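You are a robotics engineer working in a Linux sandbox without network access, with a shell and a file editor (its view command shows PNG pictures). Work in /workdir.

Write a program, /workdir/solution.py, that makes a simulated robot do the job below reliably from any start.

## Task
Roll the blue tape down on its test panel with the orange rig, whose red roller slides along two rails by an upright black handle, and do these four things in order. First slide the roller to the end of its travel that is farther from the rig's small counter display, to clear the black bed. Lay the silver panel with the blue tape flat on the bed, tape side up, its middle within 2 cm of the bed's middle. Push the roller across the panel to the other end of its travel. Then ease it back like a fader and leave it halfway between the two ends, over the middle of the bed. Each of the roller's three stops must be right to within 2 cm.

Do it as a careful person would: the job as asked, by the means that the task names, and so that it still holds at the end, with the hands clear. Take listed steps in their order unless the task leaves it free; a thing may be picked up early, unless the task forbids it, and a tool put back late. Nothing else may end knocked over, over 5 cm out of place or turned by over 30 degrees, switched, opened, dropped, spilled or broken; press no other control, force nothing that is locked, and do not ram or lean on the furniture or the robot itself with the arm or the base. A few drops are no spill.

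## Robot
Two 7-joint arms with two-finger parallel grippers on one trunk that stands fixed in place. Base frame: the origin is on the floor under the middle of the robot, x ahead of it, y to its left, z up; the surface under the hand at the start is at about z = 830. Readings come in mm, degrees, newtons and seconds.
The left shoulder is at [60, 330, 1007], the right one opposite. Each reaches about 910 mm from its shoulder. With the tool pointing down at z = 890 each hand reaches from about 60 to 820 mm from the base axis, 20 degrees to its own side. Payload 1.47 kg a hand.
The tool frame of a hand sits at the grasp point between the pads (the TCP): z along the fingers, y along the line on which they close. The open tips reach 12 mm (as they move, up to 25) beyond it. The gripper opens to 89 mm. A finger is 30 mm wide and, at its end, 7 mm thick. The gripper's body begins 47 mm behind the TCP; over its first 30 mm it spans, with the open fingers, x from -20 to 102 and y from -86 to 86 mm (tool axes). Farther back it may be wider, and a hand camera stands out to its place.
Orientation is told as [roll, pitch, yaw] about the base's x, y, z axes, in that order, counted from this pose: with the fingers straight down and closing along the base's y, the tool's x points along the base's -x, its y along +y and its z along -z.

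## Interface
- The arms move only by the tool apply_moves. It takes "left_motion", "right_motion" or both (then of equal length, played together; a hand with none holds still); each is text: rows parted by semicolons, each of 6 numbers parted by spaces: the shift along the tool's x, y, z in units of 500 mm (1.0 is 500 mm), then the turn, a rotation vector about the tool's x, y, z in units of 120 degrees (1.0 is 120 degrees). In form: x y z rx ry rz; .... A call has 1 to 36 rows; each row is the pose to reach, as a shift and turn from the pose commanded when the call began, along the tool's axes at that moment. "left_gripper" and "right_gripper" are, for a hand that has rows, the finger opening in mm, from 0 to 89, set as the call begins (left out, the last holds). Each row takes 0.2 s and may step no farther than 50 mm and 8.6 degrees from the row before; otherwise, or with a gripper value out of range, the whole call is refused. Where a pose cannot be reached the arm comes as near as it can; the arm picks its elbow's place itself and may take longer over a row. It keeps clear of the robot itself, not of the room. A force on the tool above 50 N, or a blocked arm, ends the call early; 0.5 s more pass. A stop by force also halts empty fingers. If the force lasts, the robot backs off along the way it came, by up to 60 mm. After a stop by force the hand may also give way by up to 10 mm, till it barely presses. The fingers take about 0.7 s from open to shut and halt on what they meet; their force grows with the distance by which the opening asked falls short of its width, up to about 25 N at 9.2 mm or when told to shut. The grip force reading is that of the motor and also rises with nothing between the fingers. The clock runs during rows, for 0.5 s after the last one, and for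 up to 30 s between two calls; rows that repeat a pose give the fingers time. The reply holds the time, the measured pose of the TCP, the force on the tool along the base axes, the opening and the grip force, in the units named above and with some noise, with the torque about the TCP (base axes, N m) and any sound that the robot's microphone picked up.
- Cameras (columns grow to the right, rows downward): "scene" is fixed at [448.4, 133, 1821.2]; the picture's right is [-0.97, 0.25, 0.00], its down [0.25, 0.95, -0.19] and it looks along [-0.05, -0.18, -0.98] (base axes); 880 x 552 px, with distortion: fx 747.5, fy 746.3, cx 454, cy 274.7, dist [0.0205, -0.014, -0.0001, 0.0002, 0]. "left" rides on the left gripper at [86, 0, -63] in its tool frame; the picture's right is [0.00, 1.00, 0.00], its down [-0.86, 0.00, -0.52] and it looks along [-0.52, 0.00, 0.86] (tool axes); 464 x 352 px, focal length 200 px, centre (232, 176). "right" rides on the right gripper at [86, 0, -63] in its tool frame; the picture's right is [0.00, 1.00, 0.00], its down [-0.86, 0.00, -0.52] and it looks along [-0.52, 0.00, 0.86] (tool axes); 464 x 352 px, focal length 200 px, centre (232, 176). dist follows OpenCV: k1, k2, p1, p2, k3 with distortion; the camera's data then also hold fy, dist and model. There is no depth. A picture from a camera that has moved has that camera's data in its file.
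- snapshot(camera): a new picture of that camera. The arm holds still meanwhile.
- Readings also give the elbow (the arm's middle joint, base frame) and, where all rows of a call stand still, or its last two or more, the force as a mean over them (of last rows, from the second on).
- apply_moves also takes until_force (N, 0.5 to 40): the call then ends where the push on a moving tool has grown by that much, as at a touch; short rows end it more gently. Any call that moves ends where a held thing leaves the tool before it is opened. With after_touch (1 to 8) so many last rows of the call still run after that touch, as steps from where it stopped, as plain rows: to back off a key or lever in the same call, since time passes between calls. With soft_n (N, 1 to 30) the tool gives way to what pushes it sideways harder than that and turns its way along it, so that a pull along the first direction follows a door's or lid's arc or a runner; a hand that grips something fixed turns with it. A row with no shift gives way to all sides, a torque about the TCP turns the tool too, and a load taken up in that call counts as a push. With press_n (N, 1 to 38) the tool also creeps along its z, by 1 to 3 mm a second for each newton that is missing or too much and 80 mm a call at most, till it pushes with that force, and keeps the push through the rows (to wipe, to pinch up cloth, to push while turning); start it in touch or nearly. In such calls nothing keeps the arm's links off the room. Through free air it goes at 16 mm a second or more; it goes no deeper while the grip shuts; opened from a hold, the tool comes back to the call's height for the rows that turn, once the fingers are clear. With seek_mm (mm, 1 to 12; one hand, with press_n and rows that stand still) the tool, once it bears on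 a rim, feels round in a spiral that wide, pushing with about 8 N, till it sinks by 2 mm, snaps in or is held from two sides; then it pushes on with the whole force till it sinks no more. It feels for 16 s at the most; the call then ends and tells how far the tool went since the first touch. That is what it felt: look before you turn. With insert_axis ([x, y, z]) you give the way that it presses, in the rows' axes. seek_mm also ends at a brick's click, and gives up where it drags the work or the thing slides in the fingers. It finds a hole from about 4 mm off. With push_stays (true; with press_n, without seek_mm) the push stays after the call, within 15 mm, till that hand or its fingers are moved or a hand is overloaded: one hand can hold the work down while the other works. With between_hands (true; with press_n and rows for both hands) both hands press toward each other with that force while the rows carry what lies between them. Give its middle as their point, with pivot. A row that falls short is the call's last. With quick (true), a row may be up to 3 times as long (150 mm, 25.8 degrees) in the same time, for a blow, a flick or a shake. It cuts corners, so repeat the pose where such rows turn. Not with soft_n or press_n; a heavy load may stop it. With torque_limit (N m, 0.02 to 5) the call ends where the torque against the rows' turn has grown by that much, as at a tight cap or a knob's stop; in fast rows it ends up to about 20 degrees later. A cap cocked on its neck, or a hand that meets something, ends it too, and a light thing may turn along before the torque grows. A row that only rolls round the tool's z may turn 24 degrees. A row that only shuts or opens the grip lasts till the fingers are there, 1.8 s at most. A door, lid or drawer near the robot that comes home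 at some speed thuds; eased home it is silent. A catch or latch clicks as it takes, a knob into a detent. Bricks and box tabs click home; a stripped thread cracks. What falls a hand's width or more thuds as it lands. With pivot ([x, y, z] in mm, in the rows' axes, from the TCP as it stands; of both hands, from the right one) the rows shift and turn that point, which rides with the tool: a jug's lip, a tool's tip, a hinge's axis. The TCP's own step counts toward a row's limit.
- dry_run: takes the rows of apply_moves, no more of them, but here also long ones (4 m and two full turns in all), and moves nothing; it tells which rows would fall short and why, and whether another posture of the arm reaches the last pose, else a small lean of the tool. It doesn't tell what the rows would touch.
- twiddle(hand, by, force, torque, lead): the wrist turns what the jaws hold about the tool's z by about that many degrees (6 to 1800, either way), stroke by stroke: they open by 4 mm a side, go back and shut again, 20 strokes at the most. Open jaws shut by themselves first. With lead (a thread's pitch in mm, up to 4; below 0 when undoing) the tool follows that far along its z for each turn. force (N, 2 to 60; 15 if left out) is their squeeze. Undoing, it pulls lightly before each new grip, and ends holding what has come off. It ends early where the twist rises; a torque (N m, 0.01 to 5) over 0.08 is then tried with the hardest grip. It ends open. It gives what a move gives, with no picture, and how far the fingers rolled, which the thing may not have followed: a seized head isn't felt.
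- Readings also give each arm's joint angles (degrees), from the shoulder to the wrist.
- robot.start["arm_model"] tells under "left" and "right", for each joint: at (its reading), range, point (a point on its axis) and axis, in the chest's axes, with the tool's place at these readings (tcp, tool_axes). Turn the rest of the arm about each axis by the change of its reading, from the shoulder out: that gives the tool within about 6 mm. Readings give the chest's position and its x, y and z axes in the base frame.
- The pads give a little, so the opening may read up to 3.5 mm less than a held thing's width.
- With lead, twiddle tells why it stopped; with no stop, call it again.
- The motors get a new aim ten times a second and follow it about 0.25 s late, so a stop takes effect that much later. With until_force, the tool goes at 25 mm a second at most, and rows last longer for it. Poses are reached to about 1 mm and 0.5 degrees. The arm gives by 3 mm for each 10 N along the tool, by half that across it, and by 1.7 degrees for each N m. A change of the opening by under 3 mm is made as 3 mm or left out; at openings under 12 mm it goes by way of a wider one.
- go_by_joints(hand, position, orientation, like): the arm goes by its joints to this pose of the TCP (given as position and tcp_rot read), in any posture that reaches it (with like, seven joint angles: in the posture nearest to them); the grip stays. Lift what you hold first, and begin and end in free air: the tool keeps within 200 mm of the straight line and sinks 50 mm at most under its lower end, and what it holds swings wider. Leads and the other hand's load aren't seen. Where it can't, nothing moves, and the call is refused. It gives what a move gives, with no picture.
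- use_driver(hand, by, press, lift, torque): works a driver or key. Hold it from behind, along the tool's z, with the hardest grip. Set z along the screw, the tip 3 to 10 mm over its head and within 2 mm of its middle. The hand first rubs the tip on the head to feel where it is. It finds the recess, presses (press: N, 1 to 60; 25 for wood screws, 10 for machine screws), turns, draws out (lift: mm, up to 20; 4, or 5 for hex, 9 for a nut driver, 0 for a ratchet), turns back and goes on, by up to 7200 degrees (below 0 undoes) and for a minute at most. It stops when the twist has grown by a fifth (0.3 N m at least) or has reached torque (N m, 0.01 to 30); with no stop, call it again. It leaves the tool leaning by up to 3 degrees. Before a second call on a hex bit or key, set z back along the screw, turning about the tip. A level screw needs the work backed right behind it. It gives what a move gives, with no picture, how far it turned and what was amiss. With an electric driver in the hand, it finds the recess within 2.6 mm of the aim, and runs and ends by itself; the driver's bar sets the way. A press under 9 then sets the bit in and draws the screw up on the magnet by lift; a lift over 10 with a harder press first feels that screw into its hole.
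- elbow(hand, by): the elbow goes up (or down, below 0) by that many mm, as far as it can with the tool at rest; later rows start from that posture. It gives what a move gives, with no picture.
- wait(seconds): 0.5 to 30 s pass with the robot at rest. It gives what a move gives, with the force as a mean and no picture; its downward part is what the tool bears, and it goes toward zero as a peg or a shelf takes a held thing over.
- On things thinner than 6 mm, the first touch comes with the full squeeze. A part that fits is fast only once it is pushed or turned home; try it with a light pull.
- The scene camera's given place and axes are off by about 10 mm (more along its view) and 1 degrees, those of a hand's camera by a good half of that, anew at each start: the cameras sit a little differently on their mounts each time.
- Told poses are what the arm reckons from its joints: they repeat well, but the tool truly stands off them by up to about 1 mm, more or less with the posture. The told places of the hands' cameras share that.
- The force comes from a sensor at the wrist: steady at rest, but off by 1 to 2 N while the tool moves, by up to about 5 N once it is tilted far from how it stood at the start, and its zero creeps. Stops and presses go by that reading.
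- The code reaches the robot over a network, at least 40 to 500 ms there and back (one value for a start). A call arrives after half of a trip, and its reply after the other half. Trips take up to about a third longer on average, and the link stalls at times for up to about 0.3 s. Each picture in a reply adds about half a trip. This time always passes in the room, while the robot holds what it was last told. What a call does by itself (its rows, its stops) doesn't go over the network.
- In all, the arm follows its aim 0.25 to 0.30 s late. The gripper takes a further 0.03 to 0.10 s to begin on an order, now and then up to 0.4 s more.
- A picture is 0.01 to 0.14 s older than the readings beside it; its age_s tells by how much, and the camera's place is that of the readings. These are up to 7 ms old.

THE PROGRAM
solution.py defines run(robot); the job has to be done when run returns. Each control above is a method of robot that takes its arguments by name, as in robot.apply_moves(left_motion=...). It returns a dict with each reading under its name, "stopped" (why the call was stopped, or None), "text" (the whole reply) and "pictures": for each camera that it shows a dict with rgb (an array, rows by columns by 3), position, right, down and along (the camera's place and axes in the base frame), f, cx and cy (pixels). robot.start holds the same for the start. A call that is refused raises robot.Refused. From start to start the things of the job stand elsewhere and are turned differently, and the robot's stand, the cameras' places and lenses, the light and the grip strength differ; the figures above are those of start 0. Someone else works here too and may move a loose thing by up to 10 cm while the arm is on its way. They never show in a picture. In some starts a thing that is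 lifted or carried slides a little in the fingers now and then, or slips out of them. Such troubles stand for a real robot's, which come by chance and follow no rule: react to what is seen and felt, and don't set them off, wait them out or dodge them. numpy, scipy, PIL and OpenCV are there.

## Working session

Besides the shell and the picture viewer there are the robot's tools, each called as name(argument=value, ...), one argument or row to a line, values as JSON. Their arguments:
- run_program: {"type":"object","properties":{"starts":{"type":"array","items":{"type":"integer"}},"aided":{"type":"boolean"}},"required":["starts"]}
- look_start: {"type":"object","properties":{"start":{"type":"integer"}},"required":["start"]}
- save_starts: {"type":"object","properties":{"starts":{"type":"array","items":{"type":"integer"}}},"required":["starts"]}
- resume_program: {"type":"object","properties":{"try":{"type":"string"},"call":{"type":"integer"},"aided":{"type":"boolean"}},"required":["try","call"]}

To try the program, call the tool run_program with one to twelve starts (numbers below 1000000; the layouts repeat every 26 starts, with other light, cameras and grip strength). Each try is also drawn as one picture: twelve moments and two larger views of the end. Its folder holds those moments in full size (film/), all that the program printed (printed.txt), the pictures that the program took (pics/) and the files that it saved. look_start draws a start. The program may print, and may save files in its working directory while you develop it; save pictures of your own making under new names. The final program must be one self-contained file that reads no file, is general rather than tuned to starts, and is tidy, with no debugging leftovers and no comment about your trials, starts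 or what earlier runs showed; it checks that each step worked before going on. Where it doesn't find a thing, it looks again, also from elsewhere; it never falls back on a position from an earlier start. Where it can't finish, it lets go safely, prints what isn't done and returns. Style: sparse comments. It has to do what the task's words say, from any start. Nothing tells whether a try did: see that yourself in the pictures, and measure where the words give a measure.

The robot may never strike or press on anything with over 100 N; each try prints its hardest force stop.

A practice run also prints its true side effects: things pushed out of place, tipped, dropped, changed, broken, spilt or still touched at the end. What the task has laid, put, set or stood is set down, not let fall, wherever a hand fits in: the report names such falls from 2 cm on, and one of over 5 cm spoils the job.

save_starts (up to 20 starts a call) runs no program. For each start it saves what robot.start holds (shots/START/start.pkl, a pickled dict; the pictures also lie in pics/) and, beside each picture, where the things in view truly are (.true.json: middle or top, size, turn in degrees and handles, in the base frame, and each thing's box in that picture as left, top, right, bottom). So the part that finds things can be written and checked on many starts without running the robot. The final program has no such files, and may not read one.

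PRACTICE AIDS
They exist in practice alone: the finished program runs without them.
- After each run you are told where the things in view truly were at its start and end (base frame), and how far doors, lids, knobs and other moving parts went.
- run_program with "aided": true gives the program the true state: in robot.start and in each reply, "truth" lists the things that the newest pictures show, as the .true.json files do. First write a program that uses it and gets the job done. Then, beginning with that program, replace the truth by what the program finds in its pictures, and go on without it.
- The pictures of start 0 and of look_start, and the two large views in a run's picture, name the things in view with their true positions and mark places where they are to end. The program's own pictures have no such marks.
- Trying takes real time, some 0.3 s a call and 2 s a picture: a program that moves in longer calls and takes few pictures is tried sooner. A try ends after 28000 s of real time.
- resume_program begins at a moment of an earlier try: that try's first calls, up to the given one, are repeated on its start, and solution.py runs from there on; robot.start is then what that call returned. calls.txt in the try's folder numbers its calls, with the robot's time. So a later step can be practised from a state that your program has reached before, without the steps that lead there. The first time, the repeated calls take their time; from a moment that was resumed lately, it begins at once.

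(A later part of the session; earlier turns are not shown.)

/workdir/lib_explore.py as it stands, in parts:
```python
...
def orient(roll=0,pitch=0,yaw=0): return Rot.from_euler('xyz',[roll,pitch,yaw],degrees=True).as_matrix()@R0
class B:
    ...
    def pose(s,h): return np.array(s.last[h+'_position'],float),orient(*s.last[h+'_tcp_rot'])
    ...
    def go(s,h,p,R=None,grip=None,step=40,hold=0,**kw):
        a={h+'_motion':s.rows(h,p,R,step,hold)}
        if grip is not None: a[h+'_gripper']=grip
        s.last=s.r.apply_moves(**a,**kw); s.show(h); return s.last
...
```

View /workdir/my/m1.png

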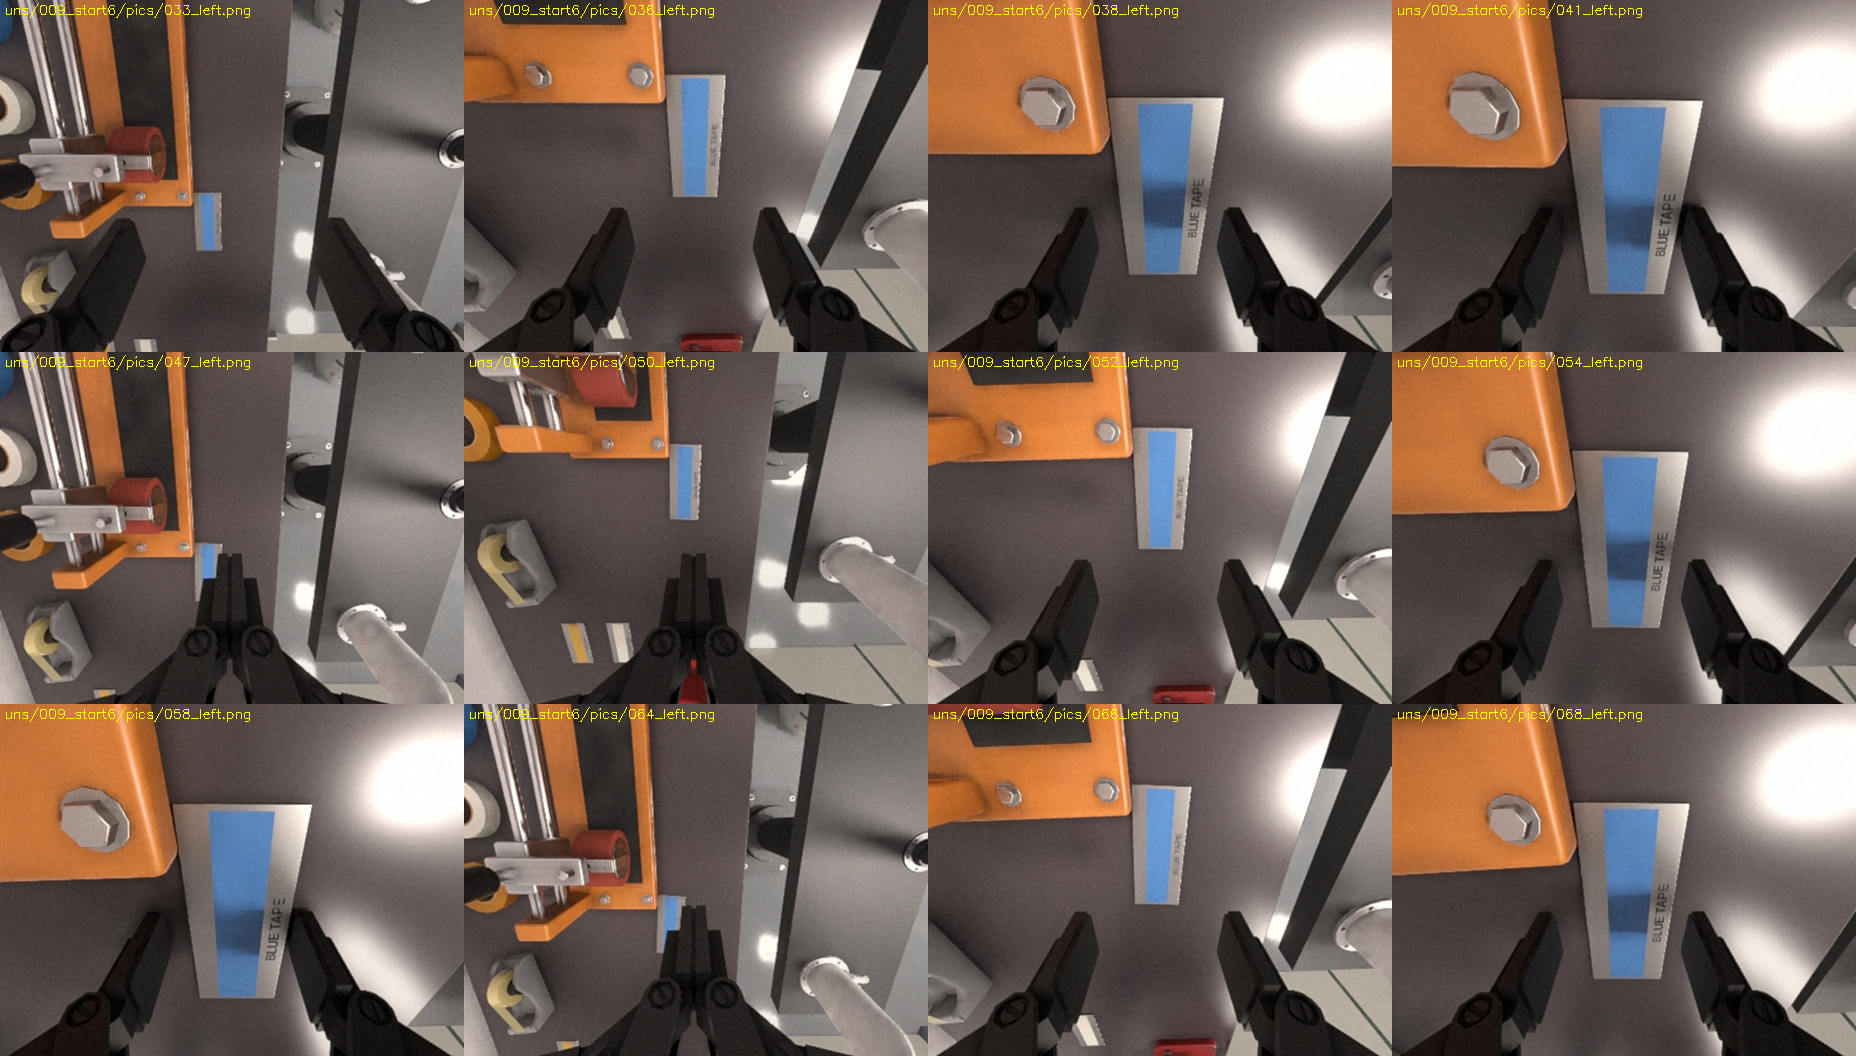

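```bash
cd /workdir; sed -n 28,36p runs/009_start6/calls.txt; cat lib_explore.py > solution.py; cat >> solution.py <<'E'
def run(robot):
    B.show=lambda s,h:None
    b=B(robot); P=np.array([445,133,831.]); Rp=orient(yaw=90)
    b.last=robot.wait(seconds=0.5)
    def trial(off,lift,**kw):
        b.go('left',P+[off,0,28],Rp,grip=66,step=10)
        b.go('left',P+[off,0,10],Rp,until_force=3,step=4)
        p,_=b.pose('left')
        if lift: b.go('left',p+[0,0,lift],None)
        r=b.go('left',b.pose('left')[0],None,grip=0,hold=2,**kw)
        s='off %.1f lift %.1f %s dz %.1f w %.1f F %s'%(p[0]-445,lift,kw,r['left_position'][2]-p[2],r['left_grip_width'],r['left_ft_force'])
        r=b.go('left',b.pose('left')[0]+[0,0,8],None,step=4,hold=2)
        print(s,'| up: w',r['left_grip_width'],r['left_ft_force'],r['stopped'])
        if r['left_grip_width']>40:
            b.go('left',P+[0,0,30],Rp,step=4); r=b.go('left',P+[0,0,12],Rp,until_force=3,step=4)
            b.go('left',b.pose('left')[0],None,grip=66,hold=2)
        b.go('left',b.pose('left')[0]+[0,0,10],None)
    for off,lift,kw in [(0,1.5,{}),(-5,1.5,{}),(4,1.5,{}),(-7,1.5,{}),(6,1.5,{}),(4,0,dict(press_n=2)),(-6.5,0,dict(press_n=2)),(6.5,0,dict(press_n=2)),(6,0.5,{})]: trial(off,lift,**kw)
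E
```

```text
28 49.7 s apply_moves
29 49.8 s snapshot
30 51.0 s apply_moves
31 51.1 s snapshot
32 52.0 s apply_moves
33 53.4 s apply_moves
34 53.5 s snapshot
35 54.5 s apply_moves
36 56.5 s apply_moves
```

resume_program(
  try="009_start6",
  call=34,
)

```text
start 6: the program ran to its end; ended at 149 s after 79 calls; force stops 0; side effects: none; picture: runs/010_start6/film.png
truly, at the start (base frame, mm): roll-down rig handle middle [593.0, -180.0, 947.0], slid to 170.0 (shut 0.0, open 240.0); taped test panel middle [445.0, 133.0, 831.0], turned -90.0 degrees; roll-down rig bed top [530.0, -130.0, 855.0], turned -90.0 degrees; roll-down rig fork middle [530.0, -180.0, 937.0], slid to -0.0 (shut 0.0, open 12.0); roll-down rig roller middle [530.0, -180.0, 897.0], turned to -0.0 degrees (shut 0.0, open 360.0)
truly, at the end (base frame, mm): roll-down rig handle middle [593.0, -10.0, 947.0], slid to -0.0 (shut 0.0, open 240.0); taped test panel middle [445.0, 125.0, 831.0], turned -90.0 degrees; roll-down rig bed top [530.0, -130.0, 855.0], turned -90.0 degrees; roll-down rig roller middle [530.0, -10.0, 897.0], turned to -0.0 degrees (shut 0.0, open 360.0); roll-down rig fork middle [530.0, -10.0, 937.0], slid to -0.0 (shut 0.0, open 12.0); first goods-in bench drawer middle [490.0, 275.0, 659.0], slid to 0.0 (shut 0.0, open 360.0); tape dispenser middle [750.0, 270.0, 866.0], turned -82.0 degrees; tape roll middle [770.0, 50.0, 842.0], turned -95.0 degrees; second goods-in bench drawer middle [490.0, -175.0, 659.0], slid to 0.0 (shut 0.0, open 360.0); tape roll middle [770.0, -80.0, 842.0], turned -90.0 degrees; taped test panel middle [602.0, 500.0, 831.0], turned -90.0 degrees
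truly, parts that move: roll-down rig handle slides from 0 (shut) to 240 (open) mm: 170 at the start, -0 to 170.3 on the way, -0 at the end; roll-down rig fork slides from 0 (shut) to 12 (open) mm: -0 at the start, -0 to -0 on the way, -0 at the end; roll-down rig roller turns from 0 (shut) to 360 (open) degrees: -0 at the start, -0 to -0 on the way, -0 at the end; second goods-in bench drawer slides from 0 (shut) to 360 (open) mm: 0 at the start, 0 to 0 on the way, 0 at the end; first goods-in bench drawer slides from 0 (shut) to 360 (open) mm: 0 at the start, 0 to 0 on the way, 0 at the end
off 1.1 lift 1.5 {} dz 3.1 w 49.9 F [-2.9, -2.1, 4.3] | up: w 49.9 [-2.6, 0.6, -1.6] None
off -4.2 lift 1.5 {} dz 3.5 w 49.9 F [-1.9, 0.6, 4.5] | up: w 49.9 [0.1, 0.1, -0.9] None
off 3.9 lift 1.5 {} dz 3.3 w 50.4 F [-7.5, -1.7, 5.9] | up: w 50.4 [-5.3, 0.2, -2.3] None
off -6.5 lift 1.5 {} dz 3.1 w 49.9 F [-0.9, -0.5, 4.0] | up: w 49.9 [-0.1, 0.1, -0.9] None
off 6.6 lift 1.5 {} dz 3.1 w 50.7 F [-9.3, -2.2, 5.0] | up: w 50.4 [-8.7, -0.5, -2.0] None
off 4.7 lift 0.0 {'press_n': 2} dz 3.1 w 50.4 F [-7.2, -2.5, 3.1] | up: w 49.9 [-5.5, 0.0, -2.2] None
off -6.3 lift 0.0 {'press_n': 2} dz 3.0 w 49.9 F [-0.1, -0.3, 1.1] | up: w 49.9 [-0.5, -0.1, -1.2] None
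off 6.7 lift 0.0 {'press_n': 2} dz 2.9 w 50.7 F [-10.2, -2.4, 2.7] | up: w 50.4 [-8.5, -0.1, -1.9] None
off 6.7 lift 0.5 {} dz 2.7 w 51.5 F [-9.8, -1.5, 7.1] | up: w 50.4 [-8.7, -1.4, -1.9] None
```

```bash
cd /workdir; ls; wc -l vision.py consts.py motion.py; cat vision.py
```

```text
consts.py
lib_explore.py
mont.py
motion.py
my
pics
runs
shots
solution.py
start0
stats.py
summ.py
t1.py
t2.py
tri.py
vision.py
wire.py
zoom.py
  233 vision.py
   37 consts.py
  283 motion.py
  553 total
import cv2
import numpy as np
from scipy.ndimage import gaussian_filter1d, map_coordinates
from scipy.optimize import least_squares
from scipy.spatial.transform import Rotation

TABLE_Z = 830.0
UP = np.array([0.0, 0.0, 1.0])

# The rig, in mm from the middle of its bed: x toward the rails, y along them, z up.
BED_Z = TABLE_Z + 25.0
BED_HALF = (39.6, 169.0)
PLATE_X = (-57.0, 85.0)
PLATE_HALF_Y = 215.0
COUNTER_Y = 143.0
HALF_TRAVEL = 120.0
ROLLER_RADIUS, ROLLER_HALF_WIDTH = 42.0, 22.5
HANDLE_X, HANDLE_Z, HANDLE_WIDTH = 60.0, 180.0, 28.0

PANEL_WIDTH, PANEL_THICKNESS = 50.0, 3.0
TAPE_LENGTH, TAPE_WIDTH = 120.0, 24.0


def turn(axis, degrees):
    return Rotation.from_euler(axis, degrees, degrees=True).as_matrix()


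def grid(*ranges):
    return np.stack(np.meshgrid(*ranges, indexing="ij"), -1).astype(float)


class Frame:
    """A level frame: an origin and a yaw in degrees."""

    def __init__(self, origin, yaw):
        self.origin = np.array(origin, float)
        self.yaw = float(yaw)
        self.axes = turn("z", yaw)

    def to_base(self, points):
        return np.asarray(points, float) @ self.axes.T + self.origin

    def to_local(self, points):
        return (np.asarray(points, float) - self.origin) @ self.axes


class Camera:
    """A camera's colour cast and the error of its mount (shift in mm, turn in degrees)."""

    def __init__(self, picture):
        pixels = picture["rgb"].reshape(-1, 3) + 1.0
        self.cast = np.median(pixels / pixels.mean(1, keepdims=True), 0)
        self.mount = np.zeros(6)


class View:
    """One picture with its colour masks and its geometry."""

    def __init__(self, camera, picture):
        self.camera = camera
        self.position = np.array(picture["position"], float)
        self.axes = np.column_stack([picture[k] for k in ("right", "down", "along")])
        self.focal = np.array([picture["f"], picture.get("fy", picture["f"])])
        self.centre = np.array([picture["cx"], picture["cy"]]) - 0.5
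        self.radial = picture.get("dist", (0.0, 0.0))[:2]
        rgb = (picture["rgb"] / camera.cast / 255).astype(np.float32)
        self.warmth = rgb[..., 0] - rgb[..., 2]
        hsv = cv2.cvtColor(cv2.GaussianBlur(rgb, (0, 0), 0.7), cv2.COLOR_RGB2HSV)
        hue, saturation, self.value = cv2.split(hsv)
        lit = self.value > 0.1
        self.orange = lit & (saturation > 0.45) & (hue > 19) & (hue < 42)
        self.red = lit & (saturation > 0.4) & ((hue < 15) | (hue > 350))
        self.blue = lit & (saturation > 0.28) & (hue > 195) & (hue < 232)

    def pose(self):
        mount = self.camera.mount
        tilt = Rotation.from_rotvec(mount[3:], degrees=True).as_matrix()
        return self.position + self.axes @ mount[:3], self.axes @ tilt

    def lens(self, xy):
        r2 = (xy ** 2).sum(-1, keepdims=True).clip(max=2.0)
        return 1 + self.radial[0] * r2 + self.radial[1] * r2 ** 2

    def project(self, points):
        position, axes = self.pose()
        local = (points - position) @ axes
        xy = local[..., :2] / np.maximum(local[..., 2:], 1e-3)
        return xy * self.lens(xy) * self.focal + self.centre

    def sample(self, image, points):
        pixels = np.moveaxis(self.project(points)[..., ::-1], -1, 0)
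        return map_coordinates(image.astype(np.float32), pixels, order=1)

    def on_level(self, pixels, z):
        position, axes = self.pose()
        xy = (pixels - self.centre) / self.focal
        rays = np.c_[xy / self.lens(xy), np.ones(len(xy))] @ axes.T
        return position + rays * (position[2] - z) / np.maximum(-rays[:, 2:], 1e-3)


def spot_rig(view):
    """Rough pose of the orange plate with the black bed in it, and how well it matches."""
    cell = 5.0
    plane = grid(np.arange(100, 1000, cell), np.arange(-800, 800, cell), [BED_Z])[:, :, 0]
    orange = view.sample(view.orange, plane)
    span = np.arange(-52, 53) * cell
    best = (0.0, None)
    for yaw in range(-45, 46, 3):
        x, y, _ = np.moveaxis(grid(span, span, [0])[:, :, 0] @ turn("z", yaw), -1, 0)
        bed = (abs(x) < BED_HALF[0]) & (abs(y) < BED_HALF[1])
        plate = (x > PLATE_X[0]) & (x < PLATE_X[1]) & (abs(y) < PLATE_HALF_Y) & ~bed
        kernel = (plate / plate.sum() - bed / bed.sum()).astype(np.float32)
        score = cv2.filter2D(orange, -1, kernel, borderType=cv2.BORDER_CONSTANT)
        peak = np.unravel_index(score.argmax(), score.shape)
        if score[peak] > best[0]:
            best = (score[peak], Frame(plane[peak], yaw))
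    return best


def bed_outline():
    """Points on the bed's edges and their outward normals."""
    points, normals = [], []
    for sign in (-1, 1):
        for y in np.linspace(-1, 1, 41) * (BED_HALF[1] - 8):
            points.append((sign * BED_HALF[0], y, 0))
            normals.append((sign, 0, 0))
        for x in np.linspace(-1, 1, 15) * (BED_HALF[0] - 8):
            points.append((x, sign * BED_HALF[1], 0))
            normals.append((0, sign, 0))
    return np.array(points, float), np.array(normals, float)


def bed_edges(view, rig, reach):
    """Where black turns to orange near the expected outline: points, pixels, pixel normals."""
    points, normals = bed_outline()
    step, margin = 0.5, 14
    offsets = np.arange(-reach - margin * step, reach + margin * step + step, step)
    lines = rig.to_base(points[:, None] + normals[:, None] * offsets[:, None])
    warmth, orange = view.sample(view.warmth, lines), view.sample(view.orange, lines)
    value = view.sample(view.value, lines)
    slope = gaussian_filter1d(warmth, 2.0, axis=1, order=1).clip(0)
    peak = slope[:, margin:-margin].argmax(1) + margin
    rows = np.arange(len(points))
    inner, outer = (rows, peak - margin), (rows, peak + margin)
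    good = ((orange[outer] > 0.9) & (warmth[inner] < 0.25 * warmth[outer])
            & (value[inner] > 0) & (value[inner] < 0.6 * value[outer]))
    near = abs(np.arange(len(offsets)) - peak[:, None]) <= margin
    weight = (slope - 0.3 * slope[rows, peak][:, None]).clip(0) * near + 1e-9
    found = points + normals * (weight @ offsets / weight.sum(1))[:, None]
    pixels = view.project(rig.to_base(found))
    along = view.project(rig.to_base(found + np.cross(UP, normals))) - pixels
    across = along[:, ::-1] * (1, -1) / (np.linalg.norm(along, axis=1, keepdims=True) + 1e-9)
    return points[good], pixels[good], across[good]


def fit_rig(views, rig):
    """Fit the rig's pose and the cameras' mounts to the bed's edges.

    Returns the pose and, for each view, how many edge points agree with it.
    """
    cameras = list(dict.fromkeys(view.camera for view in views))
    spread = np.tile([6.0, 6.0, 10.0, 0.6, 0.6, 0.6], len(cameras))

    def unpack(x):
        for camera, mount in zip(cameras, x[3:].reshape(-1, 6)):
            camera.mount = mount.copy()
        return Frame((x[0], x[1], BED_Z), x[2])

    def misses(x, edges):
        frame = unpack(x)
        return [((view.project(frame.to_base(points)) - pixels) * across).sum(1)
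                for view, (points, pixels, across) in zip(views, edges)]

    def residuals(x, edges, scale):
        miss = np.concatenate(misses(x, edges))
        return np.r_[np.sign(miss) * np.sqrt(np.log1p((miss / scale) ** 2)), x[3:] / spread]

    x = np.concatenate([rig.origin[:2], [rig.yaw]] + [camera.mount for camera in cameras])
    for reach, scale in ((25, 4.0), (12, 1.5), (5, 0.6), (3, 0.5)):
        edges = [bed_edges(view, unpack(x), reach) for view in views]
        x = least_squares(residuals, x, args=(edges, scale), x_scale="jac", max_nfev=30).x
    return unpack(x), [int((abs(miss) < 1.0).sum()) for miss in misses(x, edges)]


def find_counter(view, rig):
    """The end (+1 or -1) at which the counter hides the plate's orange side, or None."""
    patch = grid([PLATE_X[0]], np.linspace(-25, 25, 11), [-16, -12, -8]).reshape(-1, 3)
    orange = {end: view.sample(view.orange, rig.to_base(patch + (0, end * COUNTER_Y, 0))).mean()
              for end in (-1, 1)}
    end = min(orange, key=orange.get)
    return end if orange[end] < 0.15 and orange[-end] > 0.4 else None


def find_roller(view, rig):
    """The roller's place along the rails: where its outline holds the most red, or None."""
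    angles = np.radians(np.arange(0, 360, 10))
    rims = np.array([(x, ROLLER_RADIUS * np.sin(a), ROLLER_RADIUS * (1 + np.cos(a)))
                     for x in (-ROLLER_HALF_WIDTH, ROLLER_HALF_WIDTH) for a in angles])
    places = np.arange(-HALF_TRAVEL - 15, HALF_TRAVEL + 16)
    counts, areas = [], []
    for y in places:
        hull = cv2.convexHull(view.project(rig.to_base(rims + (0, y, 0))).astype(np.float32))
        outline = np.zeros(view.red.shape, np.uint8)
        cv2.fillConvexPoly(outline, (hull * 16).clip(-1e6, 1e6).astype(np.int32), 1, shift=4)
        counts.append(view.red[outline > 0].sum())
        areas.append(cv2.contourArea(hull))
    counts = np.array(counts)
    if counts.max() < 0.25 * areas[counts.argmax()]:
        return None
    return places[counts >= 0.97 * counts.max()].mean()


def tape_frame(points):
    """The pose of a strip of tape, y along it, if these points make up one."""
    if len(points) < 12:
        return None
    middle, (width, length), yaw = cv2.minAreaRect(points[:, :2].astype(np.float32))
    if width > length:
        width, length, yaw = length, width, yaw + 90
    if abs(length - TAPE_LENGTH) > 12 or abs(width - TAPE_WIDTH) > 9:
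        return None
    return Frame((*middle, points[0, 2]), (yaw + 90) % 180 - 90)


def find_tapes(view, z):
    """All strips of blue tape that lie at height z."""
    count, labels = cv2.connectedComponents(view.blue.astype(np.uint8))
    strips = []
    for label in np.flatnonzero(np.bincount(labels.ravel(), minlength=count)[1:] > 12) + 1:
        strip = tape_frame(view.on_level(np.argwhere(labels == label)[:, ::-1], z))
        if strip is not None:
            strips.append(strip)
    return strips
```

```bash
cd /workdir; cat consts.py; cat motion.py
```

```text
# Tool axes: fingers down and closing along y, the same closing along x, and for the handle.
DOWN = np.diag([-1.0, 1.0, -1.0])
ACROSS = turn("z", 90) @ DOWN
HANDLE_AXES = turn("y", -30) @ DOWN

SAFE_Z = 1110.0
HOME = {"left": ((360.0, 300.0, 1180.0), [30, -29, -15, 104, -7, 104, -163]),
        "right": ((330.0, -380.0, 1180.0), [55, -47, -31, 110, -24, 110, -156])}

# Places to look from, in the rig's frame.
FRONT_VIEWS = [(-120, -20, 250), (-150, -90, 240), (-150, 50, 270)]
RIGHT_STATIONS = [((-110, -50, 260), turn("x", 25) @ turn("z", -80) @ DOWN),
                  ((-110, -20, 250), DOWN),
                  ((-130, -90, 290), turn("x", 15) @ turn("z", -60) @ DOWN),
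                  ((-140, 30, 280), DOWN)]
LEFT_STATIONS = [((-110, 100, 250), DOWN),
                 ((-110, 60, 250), turn("x", -25) @ ACROSS),
                 ((-140, 110, 290), turn("x", -25) @ ACROSS),
                 ((-150, 140, 280), DOWN)]
PANEL_STATIONS = [((-130, 130, 250), turn("x", -15) @ ACROSS),
                  ((-100, 280, 250), turn("x", -10) @ ACROSS),
                  ((-150, 60, 250), turn("x", -25) @ ACROSS),
                  ((-120, 420, 280), ACROSS)]

LANE_X = -128.0
LEAN = 12.5
PINCH_OPENING, RELEASE_OPENING = 66.0, 58.0


def LOG(*a):
    with open("log.txt", "a") as f, np.printoptions(precision=1, suppress=True, linewidth=200):
        if isinstance(a[0], Arm):
            arm, r = a[0], a[0].reading
            print(r["t"], arm.side, a[1], "->", arm.position, r[arm.side + "_tcp_rot"], "F", r[arm.side + "_ft_force"], "w", arm.opening, "J", r[arm.side + "_joint angles"], r["stopped"], [l for l in r["text"].split("\n") if "sound" in l or "hear" in l], file=f)
        else:
            print(*a, file=f)


class Unfinished(Exception):
    """The job cannot go on."""


def tip_reach(opening):
    """How far the finger tips stand beyond the TCP at this opening."""
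    return np.interp(opening, (0, 30, 50, 60, 75, 89), (24.5, 25.2, 22.9, 21.2, 17.4, 12.3))


class Arm:
    def __init__(self, robot, side):
        self.robot, self.side = robot, side
        self.reading = robot.start
        self.camera = Camera(robot.start["pictures"][side])

    @property
    def position(self):
        return np.array(self.reading[self.side + "_position"], float)

    @property
    def axes(self):
        return turn("xyz", self.reading[self.side + "_tcp_rot"]) @ DOWN

    @property
    def opening(self):
        return self.reading[self.side + "_grip_width"]

    def look(self):
        return View(self.camera, self.robot.snapshot(camera=self.side)["pictures"][self.side])

    def move(self, position=None, axes=None, grip=None, step=40.0, hold=0, **options):
        """Go straight to a pose; tells whether the call was stopped on the way."""
        shift = np.zeros(3) if position is None else (position - self.position) @ self.axes
        twist = np.zeros(3) if axes is None else (
            Rotation.from_matrix(self.axes.T @ axes).as_rotvec(degrees=True))
        count = max(1, np.linalg.norm(shift) / step, np.linalg.norm(twist) / min(8.0, step / 3))
        count = min(int(np.ceil(count)), 36 - hold)
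        shares = np.minimum(np.arange(1, count + hold + 1) / count, 1.0)
        rows = np.outer(shares, np.r_[shift / 500, twist / 120])
        options[self.side + "_motion"] = ";".join(" ".join(f"{v:.6f}" for v in r) for r in rows)
        if grip is not None:
            options[self.side + "_gripper"] = grip
        self.reading = self.robot.apply_moves(**options)
        LOG(self, position, options)
        return bool(self.reading["stopped"])

    def reach(self, position, axes=None, **options):
        """Move through free air; tells whether the hand got there."""
        stopped = self.move(position, axes, **options)
        return not stopped and np.linalg.norm(self.position - position) < 5

        self.move(grip=opening, hold=3)

    def go_home(self):
        """Go above the bench's near edge, in the posture that the job is worked from."""
        position, joints = HOME[self.side]
        if self.position[2] < SAFE_Z:
            self.move(np.r_[self.position[:2], SAFE_Z])
        if abs(np.subtract(self.reading[self.side + "_joint angles"], joints)).max() > 130:
            try:
                self.reading = self.robot.go_by_joints(
                    hand=self.side, position=list(position), orientation=[0, 0, 0], like=joints)
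            except self.robot.Refused:
                pass
        self.move(np.array(position), DOWN, grip=89)


class Job:
    def __init__(self, robot):
        self.robot = robot
        self.left, self.right = Arm(robot, "left"), Arm(robot, "right")
        self.scene = Camera(robot.start["pictures"]["scene"])
        self.views = [View(arm.camera, robot.start["pictures"][arm.side])
                      for arm in (self.left, self.right)]
        self.rig = None
        self.clear_end = None

    def look_from(self, arm, place, axes):
        arm.move(self.rig.to_base(place), self.rig.axes @ axes)
        return arm.look()

    def look_at_scene(self):
        return View(self.scene, self.robot.snapshot(camera="scene")["pictures"]["scene"])

    def sweep(self, arm):
        """Pictures of the bench from high up."""
        side = 1 if arm is self.left else -1
        for x, y in ((350, 100), (450, 250), (350, 420)):
            arm.move(np.array([x, side * y, 1200.0]), DOWN)
            yield arm.look()
        arm.go_home()

    def spot(self):
        def pictures():
            yield from self.views
            yield self.look_at_scene()
            yield from self.sweep(self.right)
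            yield from self.sweep(self.left)

        for view in pictures():
            score, rig = spot_rig(view)
            if score > 0.55:
                self.rig = rig
                return
        raise Unfinished("the rig was not found")

    def survey(self, arm, stations):
        """Measure the rig, and this hand's camera with it, from two sides."""
        fresh = []
        for place, axes in stations:
            fresh.append(self.look_from(arm, place, axes))
            if len(fresh) < 2:
                continue
            rig, support = fit_rig(self.views + fresh, self.rig)
            LOG("survey", rig.origin, rig.yaw, support, arm.camera.mount)
            if sum(count > 55 for count in support[-len(fresh):]) >= 2:
                self.rig = rig
                self.views += fresh
                return
        raise Unfinished("the rig's bed could not be measured")

    def inspect(self, read, what):
        """What read makes of the rig as the right hand sees it, from one place after another."""
        for place in FRONT_VIEWS:
            result = read(self.look_from(self.right, place, DOWN), self.rig)
            LOG(what, result)
            if result is not None:
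                return result
        raise Unfinished(f"{what} was not found")

    def find_rig(self):
        self.left.go_home()
        self.right.go_home()
        self.spot()
        self.survey(self.right, RIGHT_STATIONS)
        self.clear_end = -self.inspect(find_counter, "the counter")

    def push_handle(self, start, goal):
        arm, axes = self.right, self.rig.axes @ HANDLE_AXES
        grasp = self.rig.to_base((HANDLE_X, start, HANDLE_Z))
        if not arm.reach(grasp - 90 * axes[:, 2], axes, grip=80):
            raise Unfinished("the handle is out of reach")
        if arm.reach(grasp, axes, until_force=10):
            arm.set_grip(0)
            if abs(arm.opening - HANDLE_WIDTH) < 8:
                # At an end of the travel, aim past it and let the stop be felt.
                aim = goal + np.sign(goal) * 10
                arm.move(self.rig.to_base((HANDLE_X, aim, HANDLE_Z)), axes, until_force=18)
                arm.move(hold=3)
            arm.set_grip(70)
        arm.move(arm.position - 90 * axes[:, 2], step=25)

    def slide_roller(self, goal):
        place = self.inspect(find_roller, "the roller")
        for _ in range(3):
            self.push_handle(place, goal)
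            place = self.inspect(find_roller, "the roller")
            if abs(place - goal) < 8:
                return
        raise Unfinished(f"the roller stays {abs(place - goal):.0f} mm off its stop")

    def panel_in(self, view):
        """The blue-taped panel, lying on the bench or on the rig, in this view."""
        for z in (TABLE_Z, BED_Z):
            for strip in find_tapes(view, z + PANEL_THICKNESS):
                x, y, _ = self.rig.to_local(strip.origin)
                on_rig = PLATE_X[0] < x < PLATE_X[1] and abs(y) < PLATE_HALF_Y
                if on_rig == (z == BED_Z) and -230 < x < 300 and -300 < y < 700:
                    return strip
        return None

    def find_panel(self):
        for place, axes in PANEL_STATIONS:
            panel = self.panel_in(self.look_from(self.left, place, axes))
            if panel is not None:
                LOG("panel", panel.origin, panel.yaw)
                return panel
        raise Unfinished("the panel with the blue tape was not found")

    def holds_panel(self):
        return abs(self.left.opening - PANEL_WIDTH) < 5

    def pick_panel(self, panel):
        """Pinch the panel by its long edges, finger tips just off the bench."""
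        arm = self.left
        floor = panel.origin[2] - PANEL_THICKNESS
        level = floor + tip_reach(PINCH_OPENING)
        for height in (110, 15):
            axes = panel.axes @ ACROSS
            if not arm.reach(np.r_[panel.origin[:2], level + height], axes, grip=PINCH_OPENING):
                return False
            seen = self.panel_in(arm.look())
            if seen is None:
                return False
            LOG("panel", seen.origin, seen.yaw)
            if height < 50 and np.linalg.norm(seen.origin - panel.origin) > 12:
                return False
            panel = seen
        axes = panel.axes @ ACROSS
        arm.move(np.r_[panel.origin[:2], level + 7], axes, step=10)
        if not arm.move(np.r_[panel.origin[:2], level - 6], axes, step=4, until_force=3):
            return False
        seen = self.panel_in(arm.look())
        if seen is None or np.linalg.norm(seen.origin - panel.origin) > 5:
            return False
        # The tips reach farther as the jaws close.
        arm.move(arm.position + UP * (tip_reach(PANEL_WIDTH) - tip_reach(PINCH_OPENING) + 0.3))
        arm.set_grip(0)
        return self.holds_panel()

    def carry(self, place, axes, step=20):
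        return self.left.reach(self.rig.to_base(place), axes, step=step) and self.holds_panel()

    def put_panel_on_bed(self):
        """Carry the panel low, round the roller, and set it down near edge first.

        The hand leans toward the robot there, or its knuckle would meet the upper rail.
        """
        arm, depth = self.left, tip_reach(PANEL_WIDTH)
        upright = self.rig.axes @ ACROSS
        x, y, z = self.rig.to_local(arm.position)
        low = z + 10
        if not (self.carry((x, y, low), None, step=4)
                and self.carry((LANE_X, y, low), upright)
                and self.carry((LANE_X, 0, low), upright)):
            return
        held = find_tapes(arm.look(), arm.position[2] - depth + PANEL_THICKNESS)
        if not held:
            return
        along = self.rig.to_local(arm.position)[1] - self.rig.to_local(held[0].origin)[1]
        LOG("held", self.rig.to_local(held[0].origin), held[0].yaw)
        lean = turn("y", -LEAN) @ ACROSS
        down = np.array([0, along, PANEL_WIDTH / 2 * np.sin(np.radians(LEAN))]) - lean[:, 2] * depth
        if not (self.carry((LANE_X, along, depth + 10), upright, step=10)
                and self.carry((-35, along, depth + 10), upright)
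                and self.carry(down + (-15, 0, 8), self.rig.axes @ lean, step=10)):
            return
        arm.move(self.rig.to_base(down + (0, 0, 6)), self.rig.axes @ lean, until_force=5)
        arm.move(arm.position - 14 * UP, step=4, until_force=3)
        arm.set_grip(RELEASE_OPENING)

    def lift_left(self):
        """Let go of the panel, setting it down first, and rise clear of the rig."""
        arm = self.left
        if self.holds_panel():
            arm.move(arm.position - 50 * UP, step=4, until_force=3)
            arm.set_grip(RELEASE_OPENING)
        x, y, z = self.rig.to_local(arm.position)
        if abs(y) < PLATE_HALF_Y and x > -30 and z < 120:
            arm.move(self.rig.to_base((x - 8, y, z + 12)), step=6)
            x = -50
        arm.move(self.rig.to_base((x, y, max(z, 130))))

    def lay_panel(self):
        for _ in range(6):
            panel = self.find_panel()
            x, y, z = self.rig.to_local(panel.origin)
            if z > 0 and np.hypot(x, y) < 10:
                return
            if z > 0:
                raise Unfinished("the panel lies off the bed's middle")
            if self.pick_panel(panel):
                self.put_panel_on_bed()
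            self.lift_left()
        raise Unfinished("the panel could not be laid on the bed")


def run(robot):
    job = Job(robot)
    try:
        job.find_rig()
        job.slide_roller(job.clear_end * HALF_TRAVEL)
        job.right.go_home()
        job.survey(job.left, LEFT_STATIONS)
        job.lay_panel()
        job.left.go_home()
        job.slide_roller(-job.clear_end * HALF_TRAVEL)
        job.slide_roller(0.0)
    except Unfinished as reason:
        print("Not done:", reason)
```

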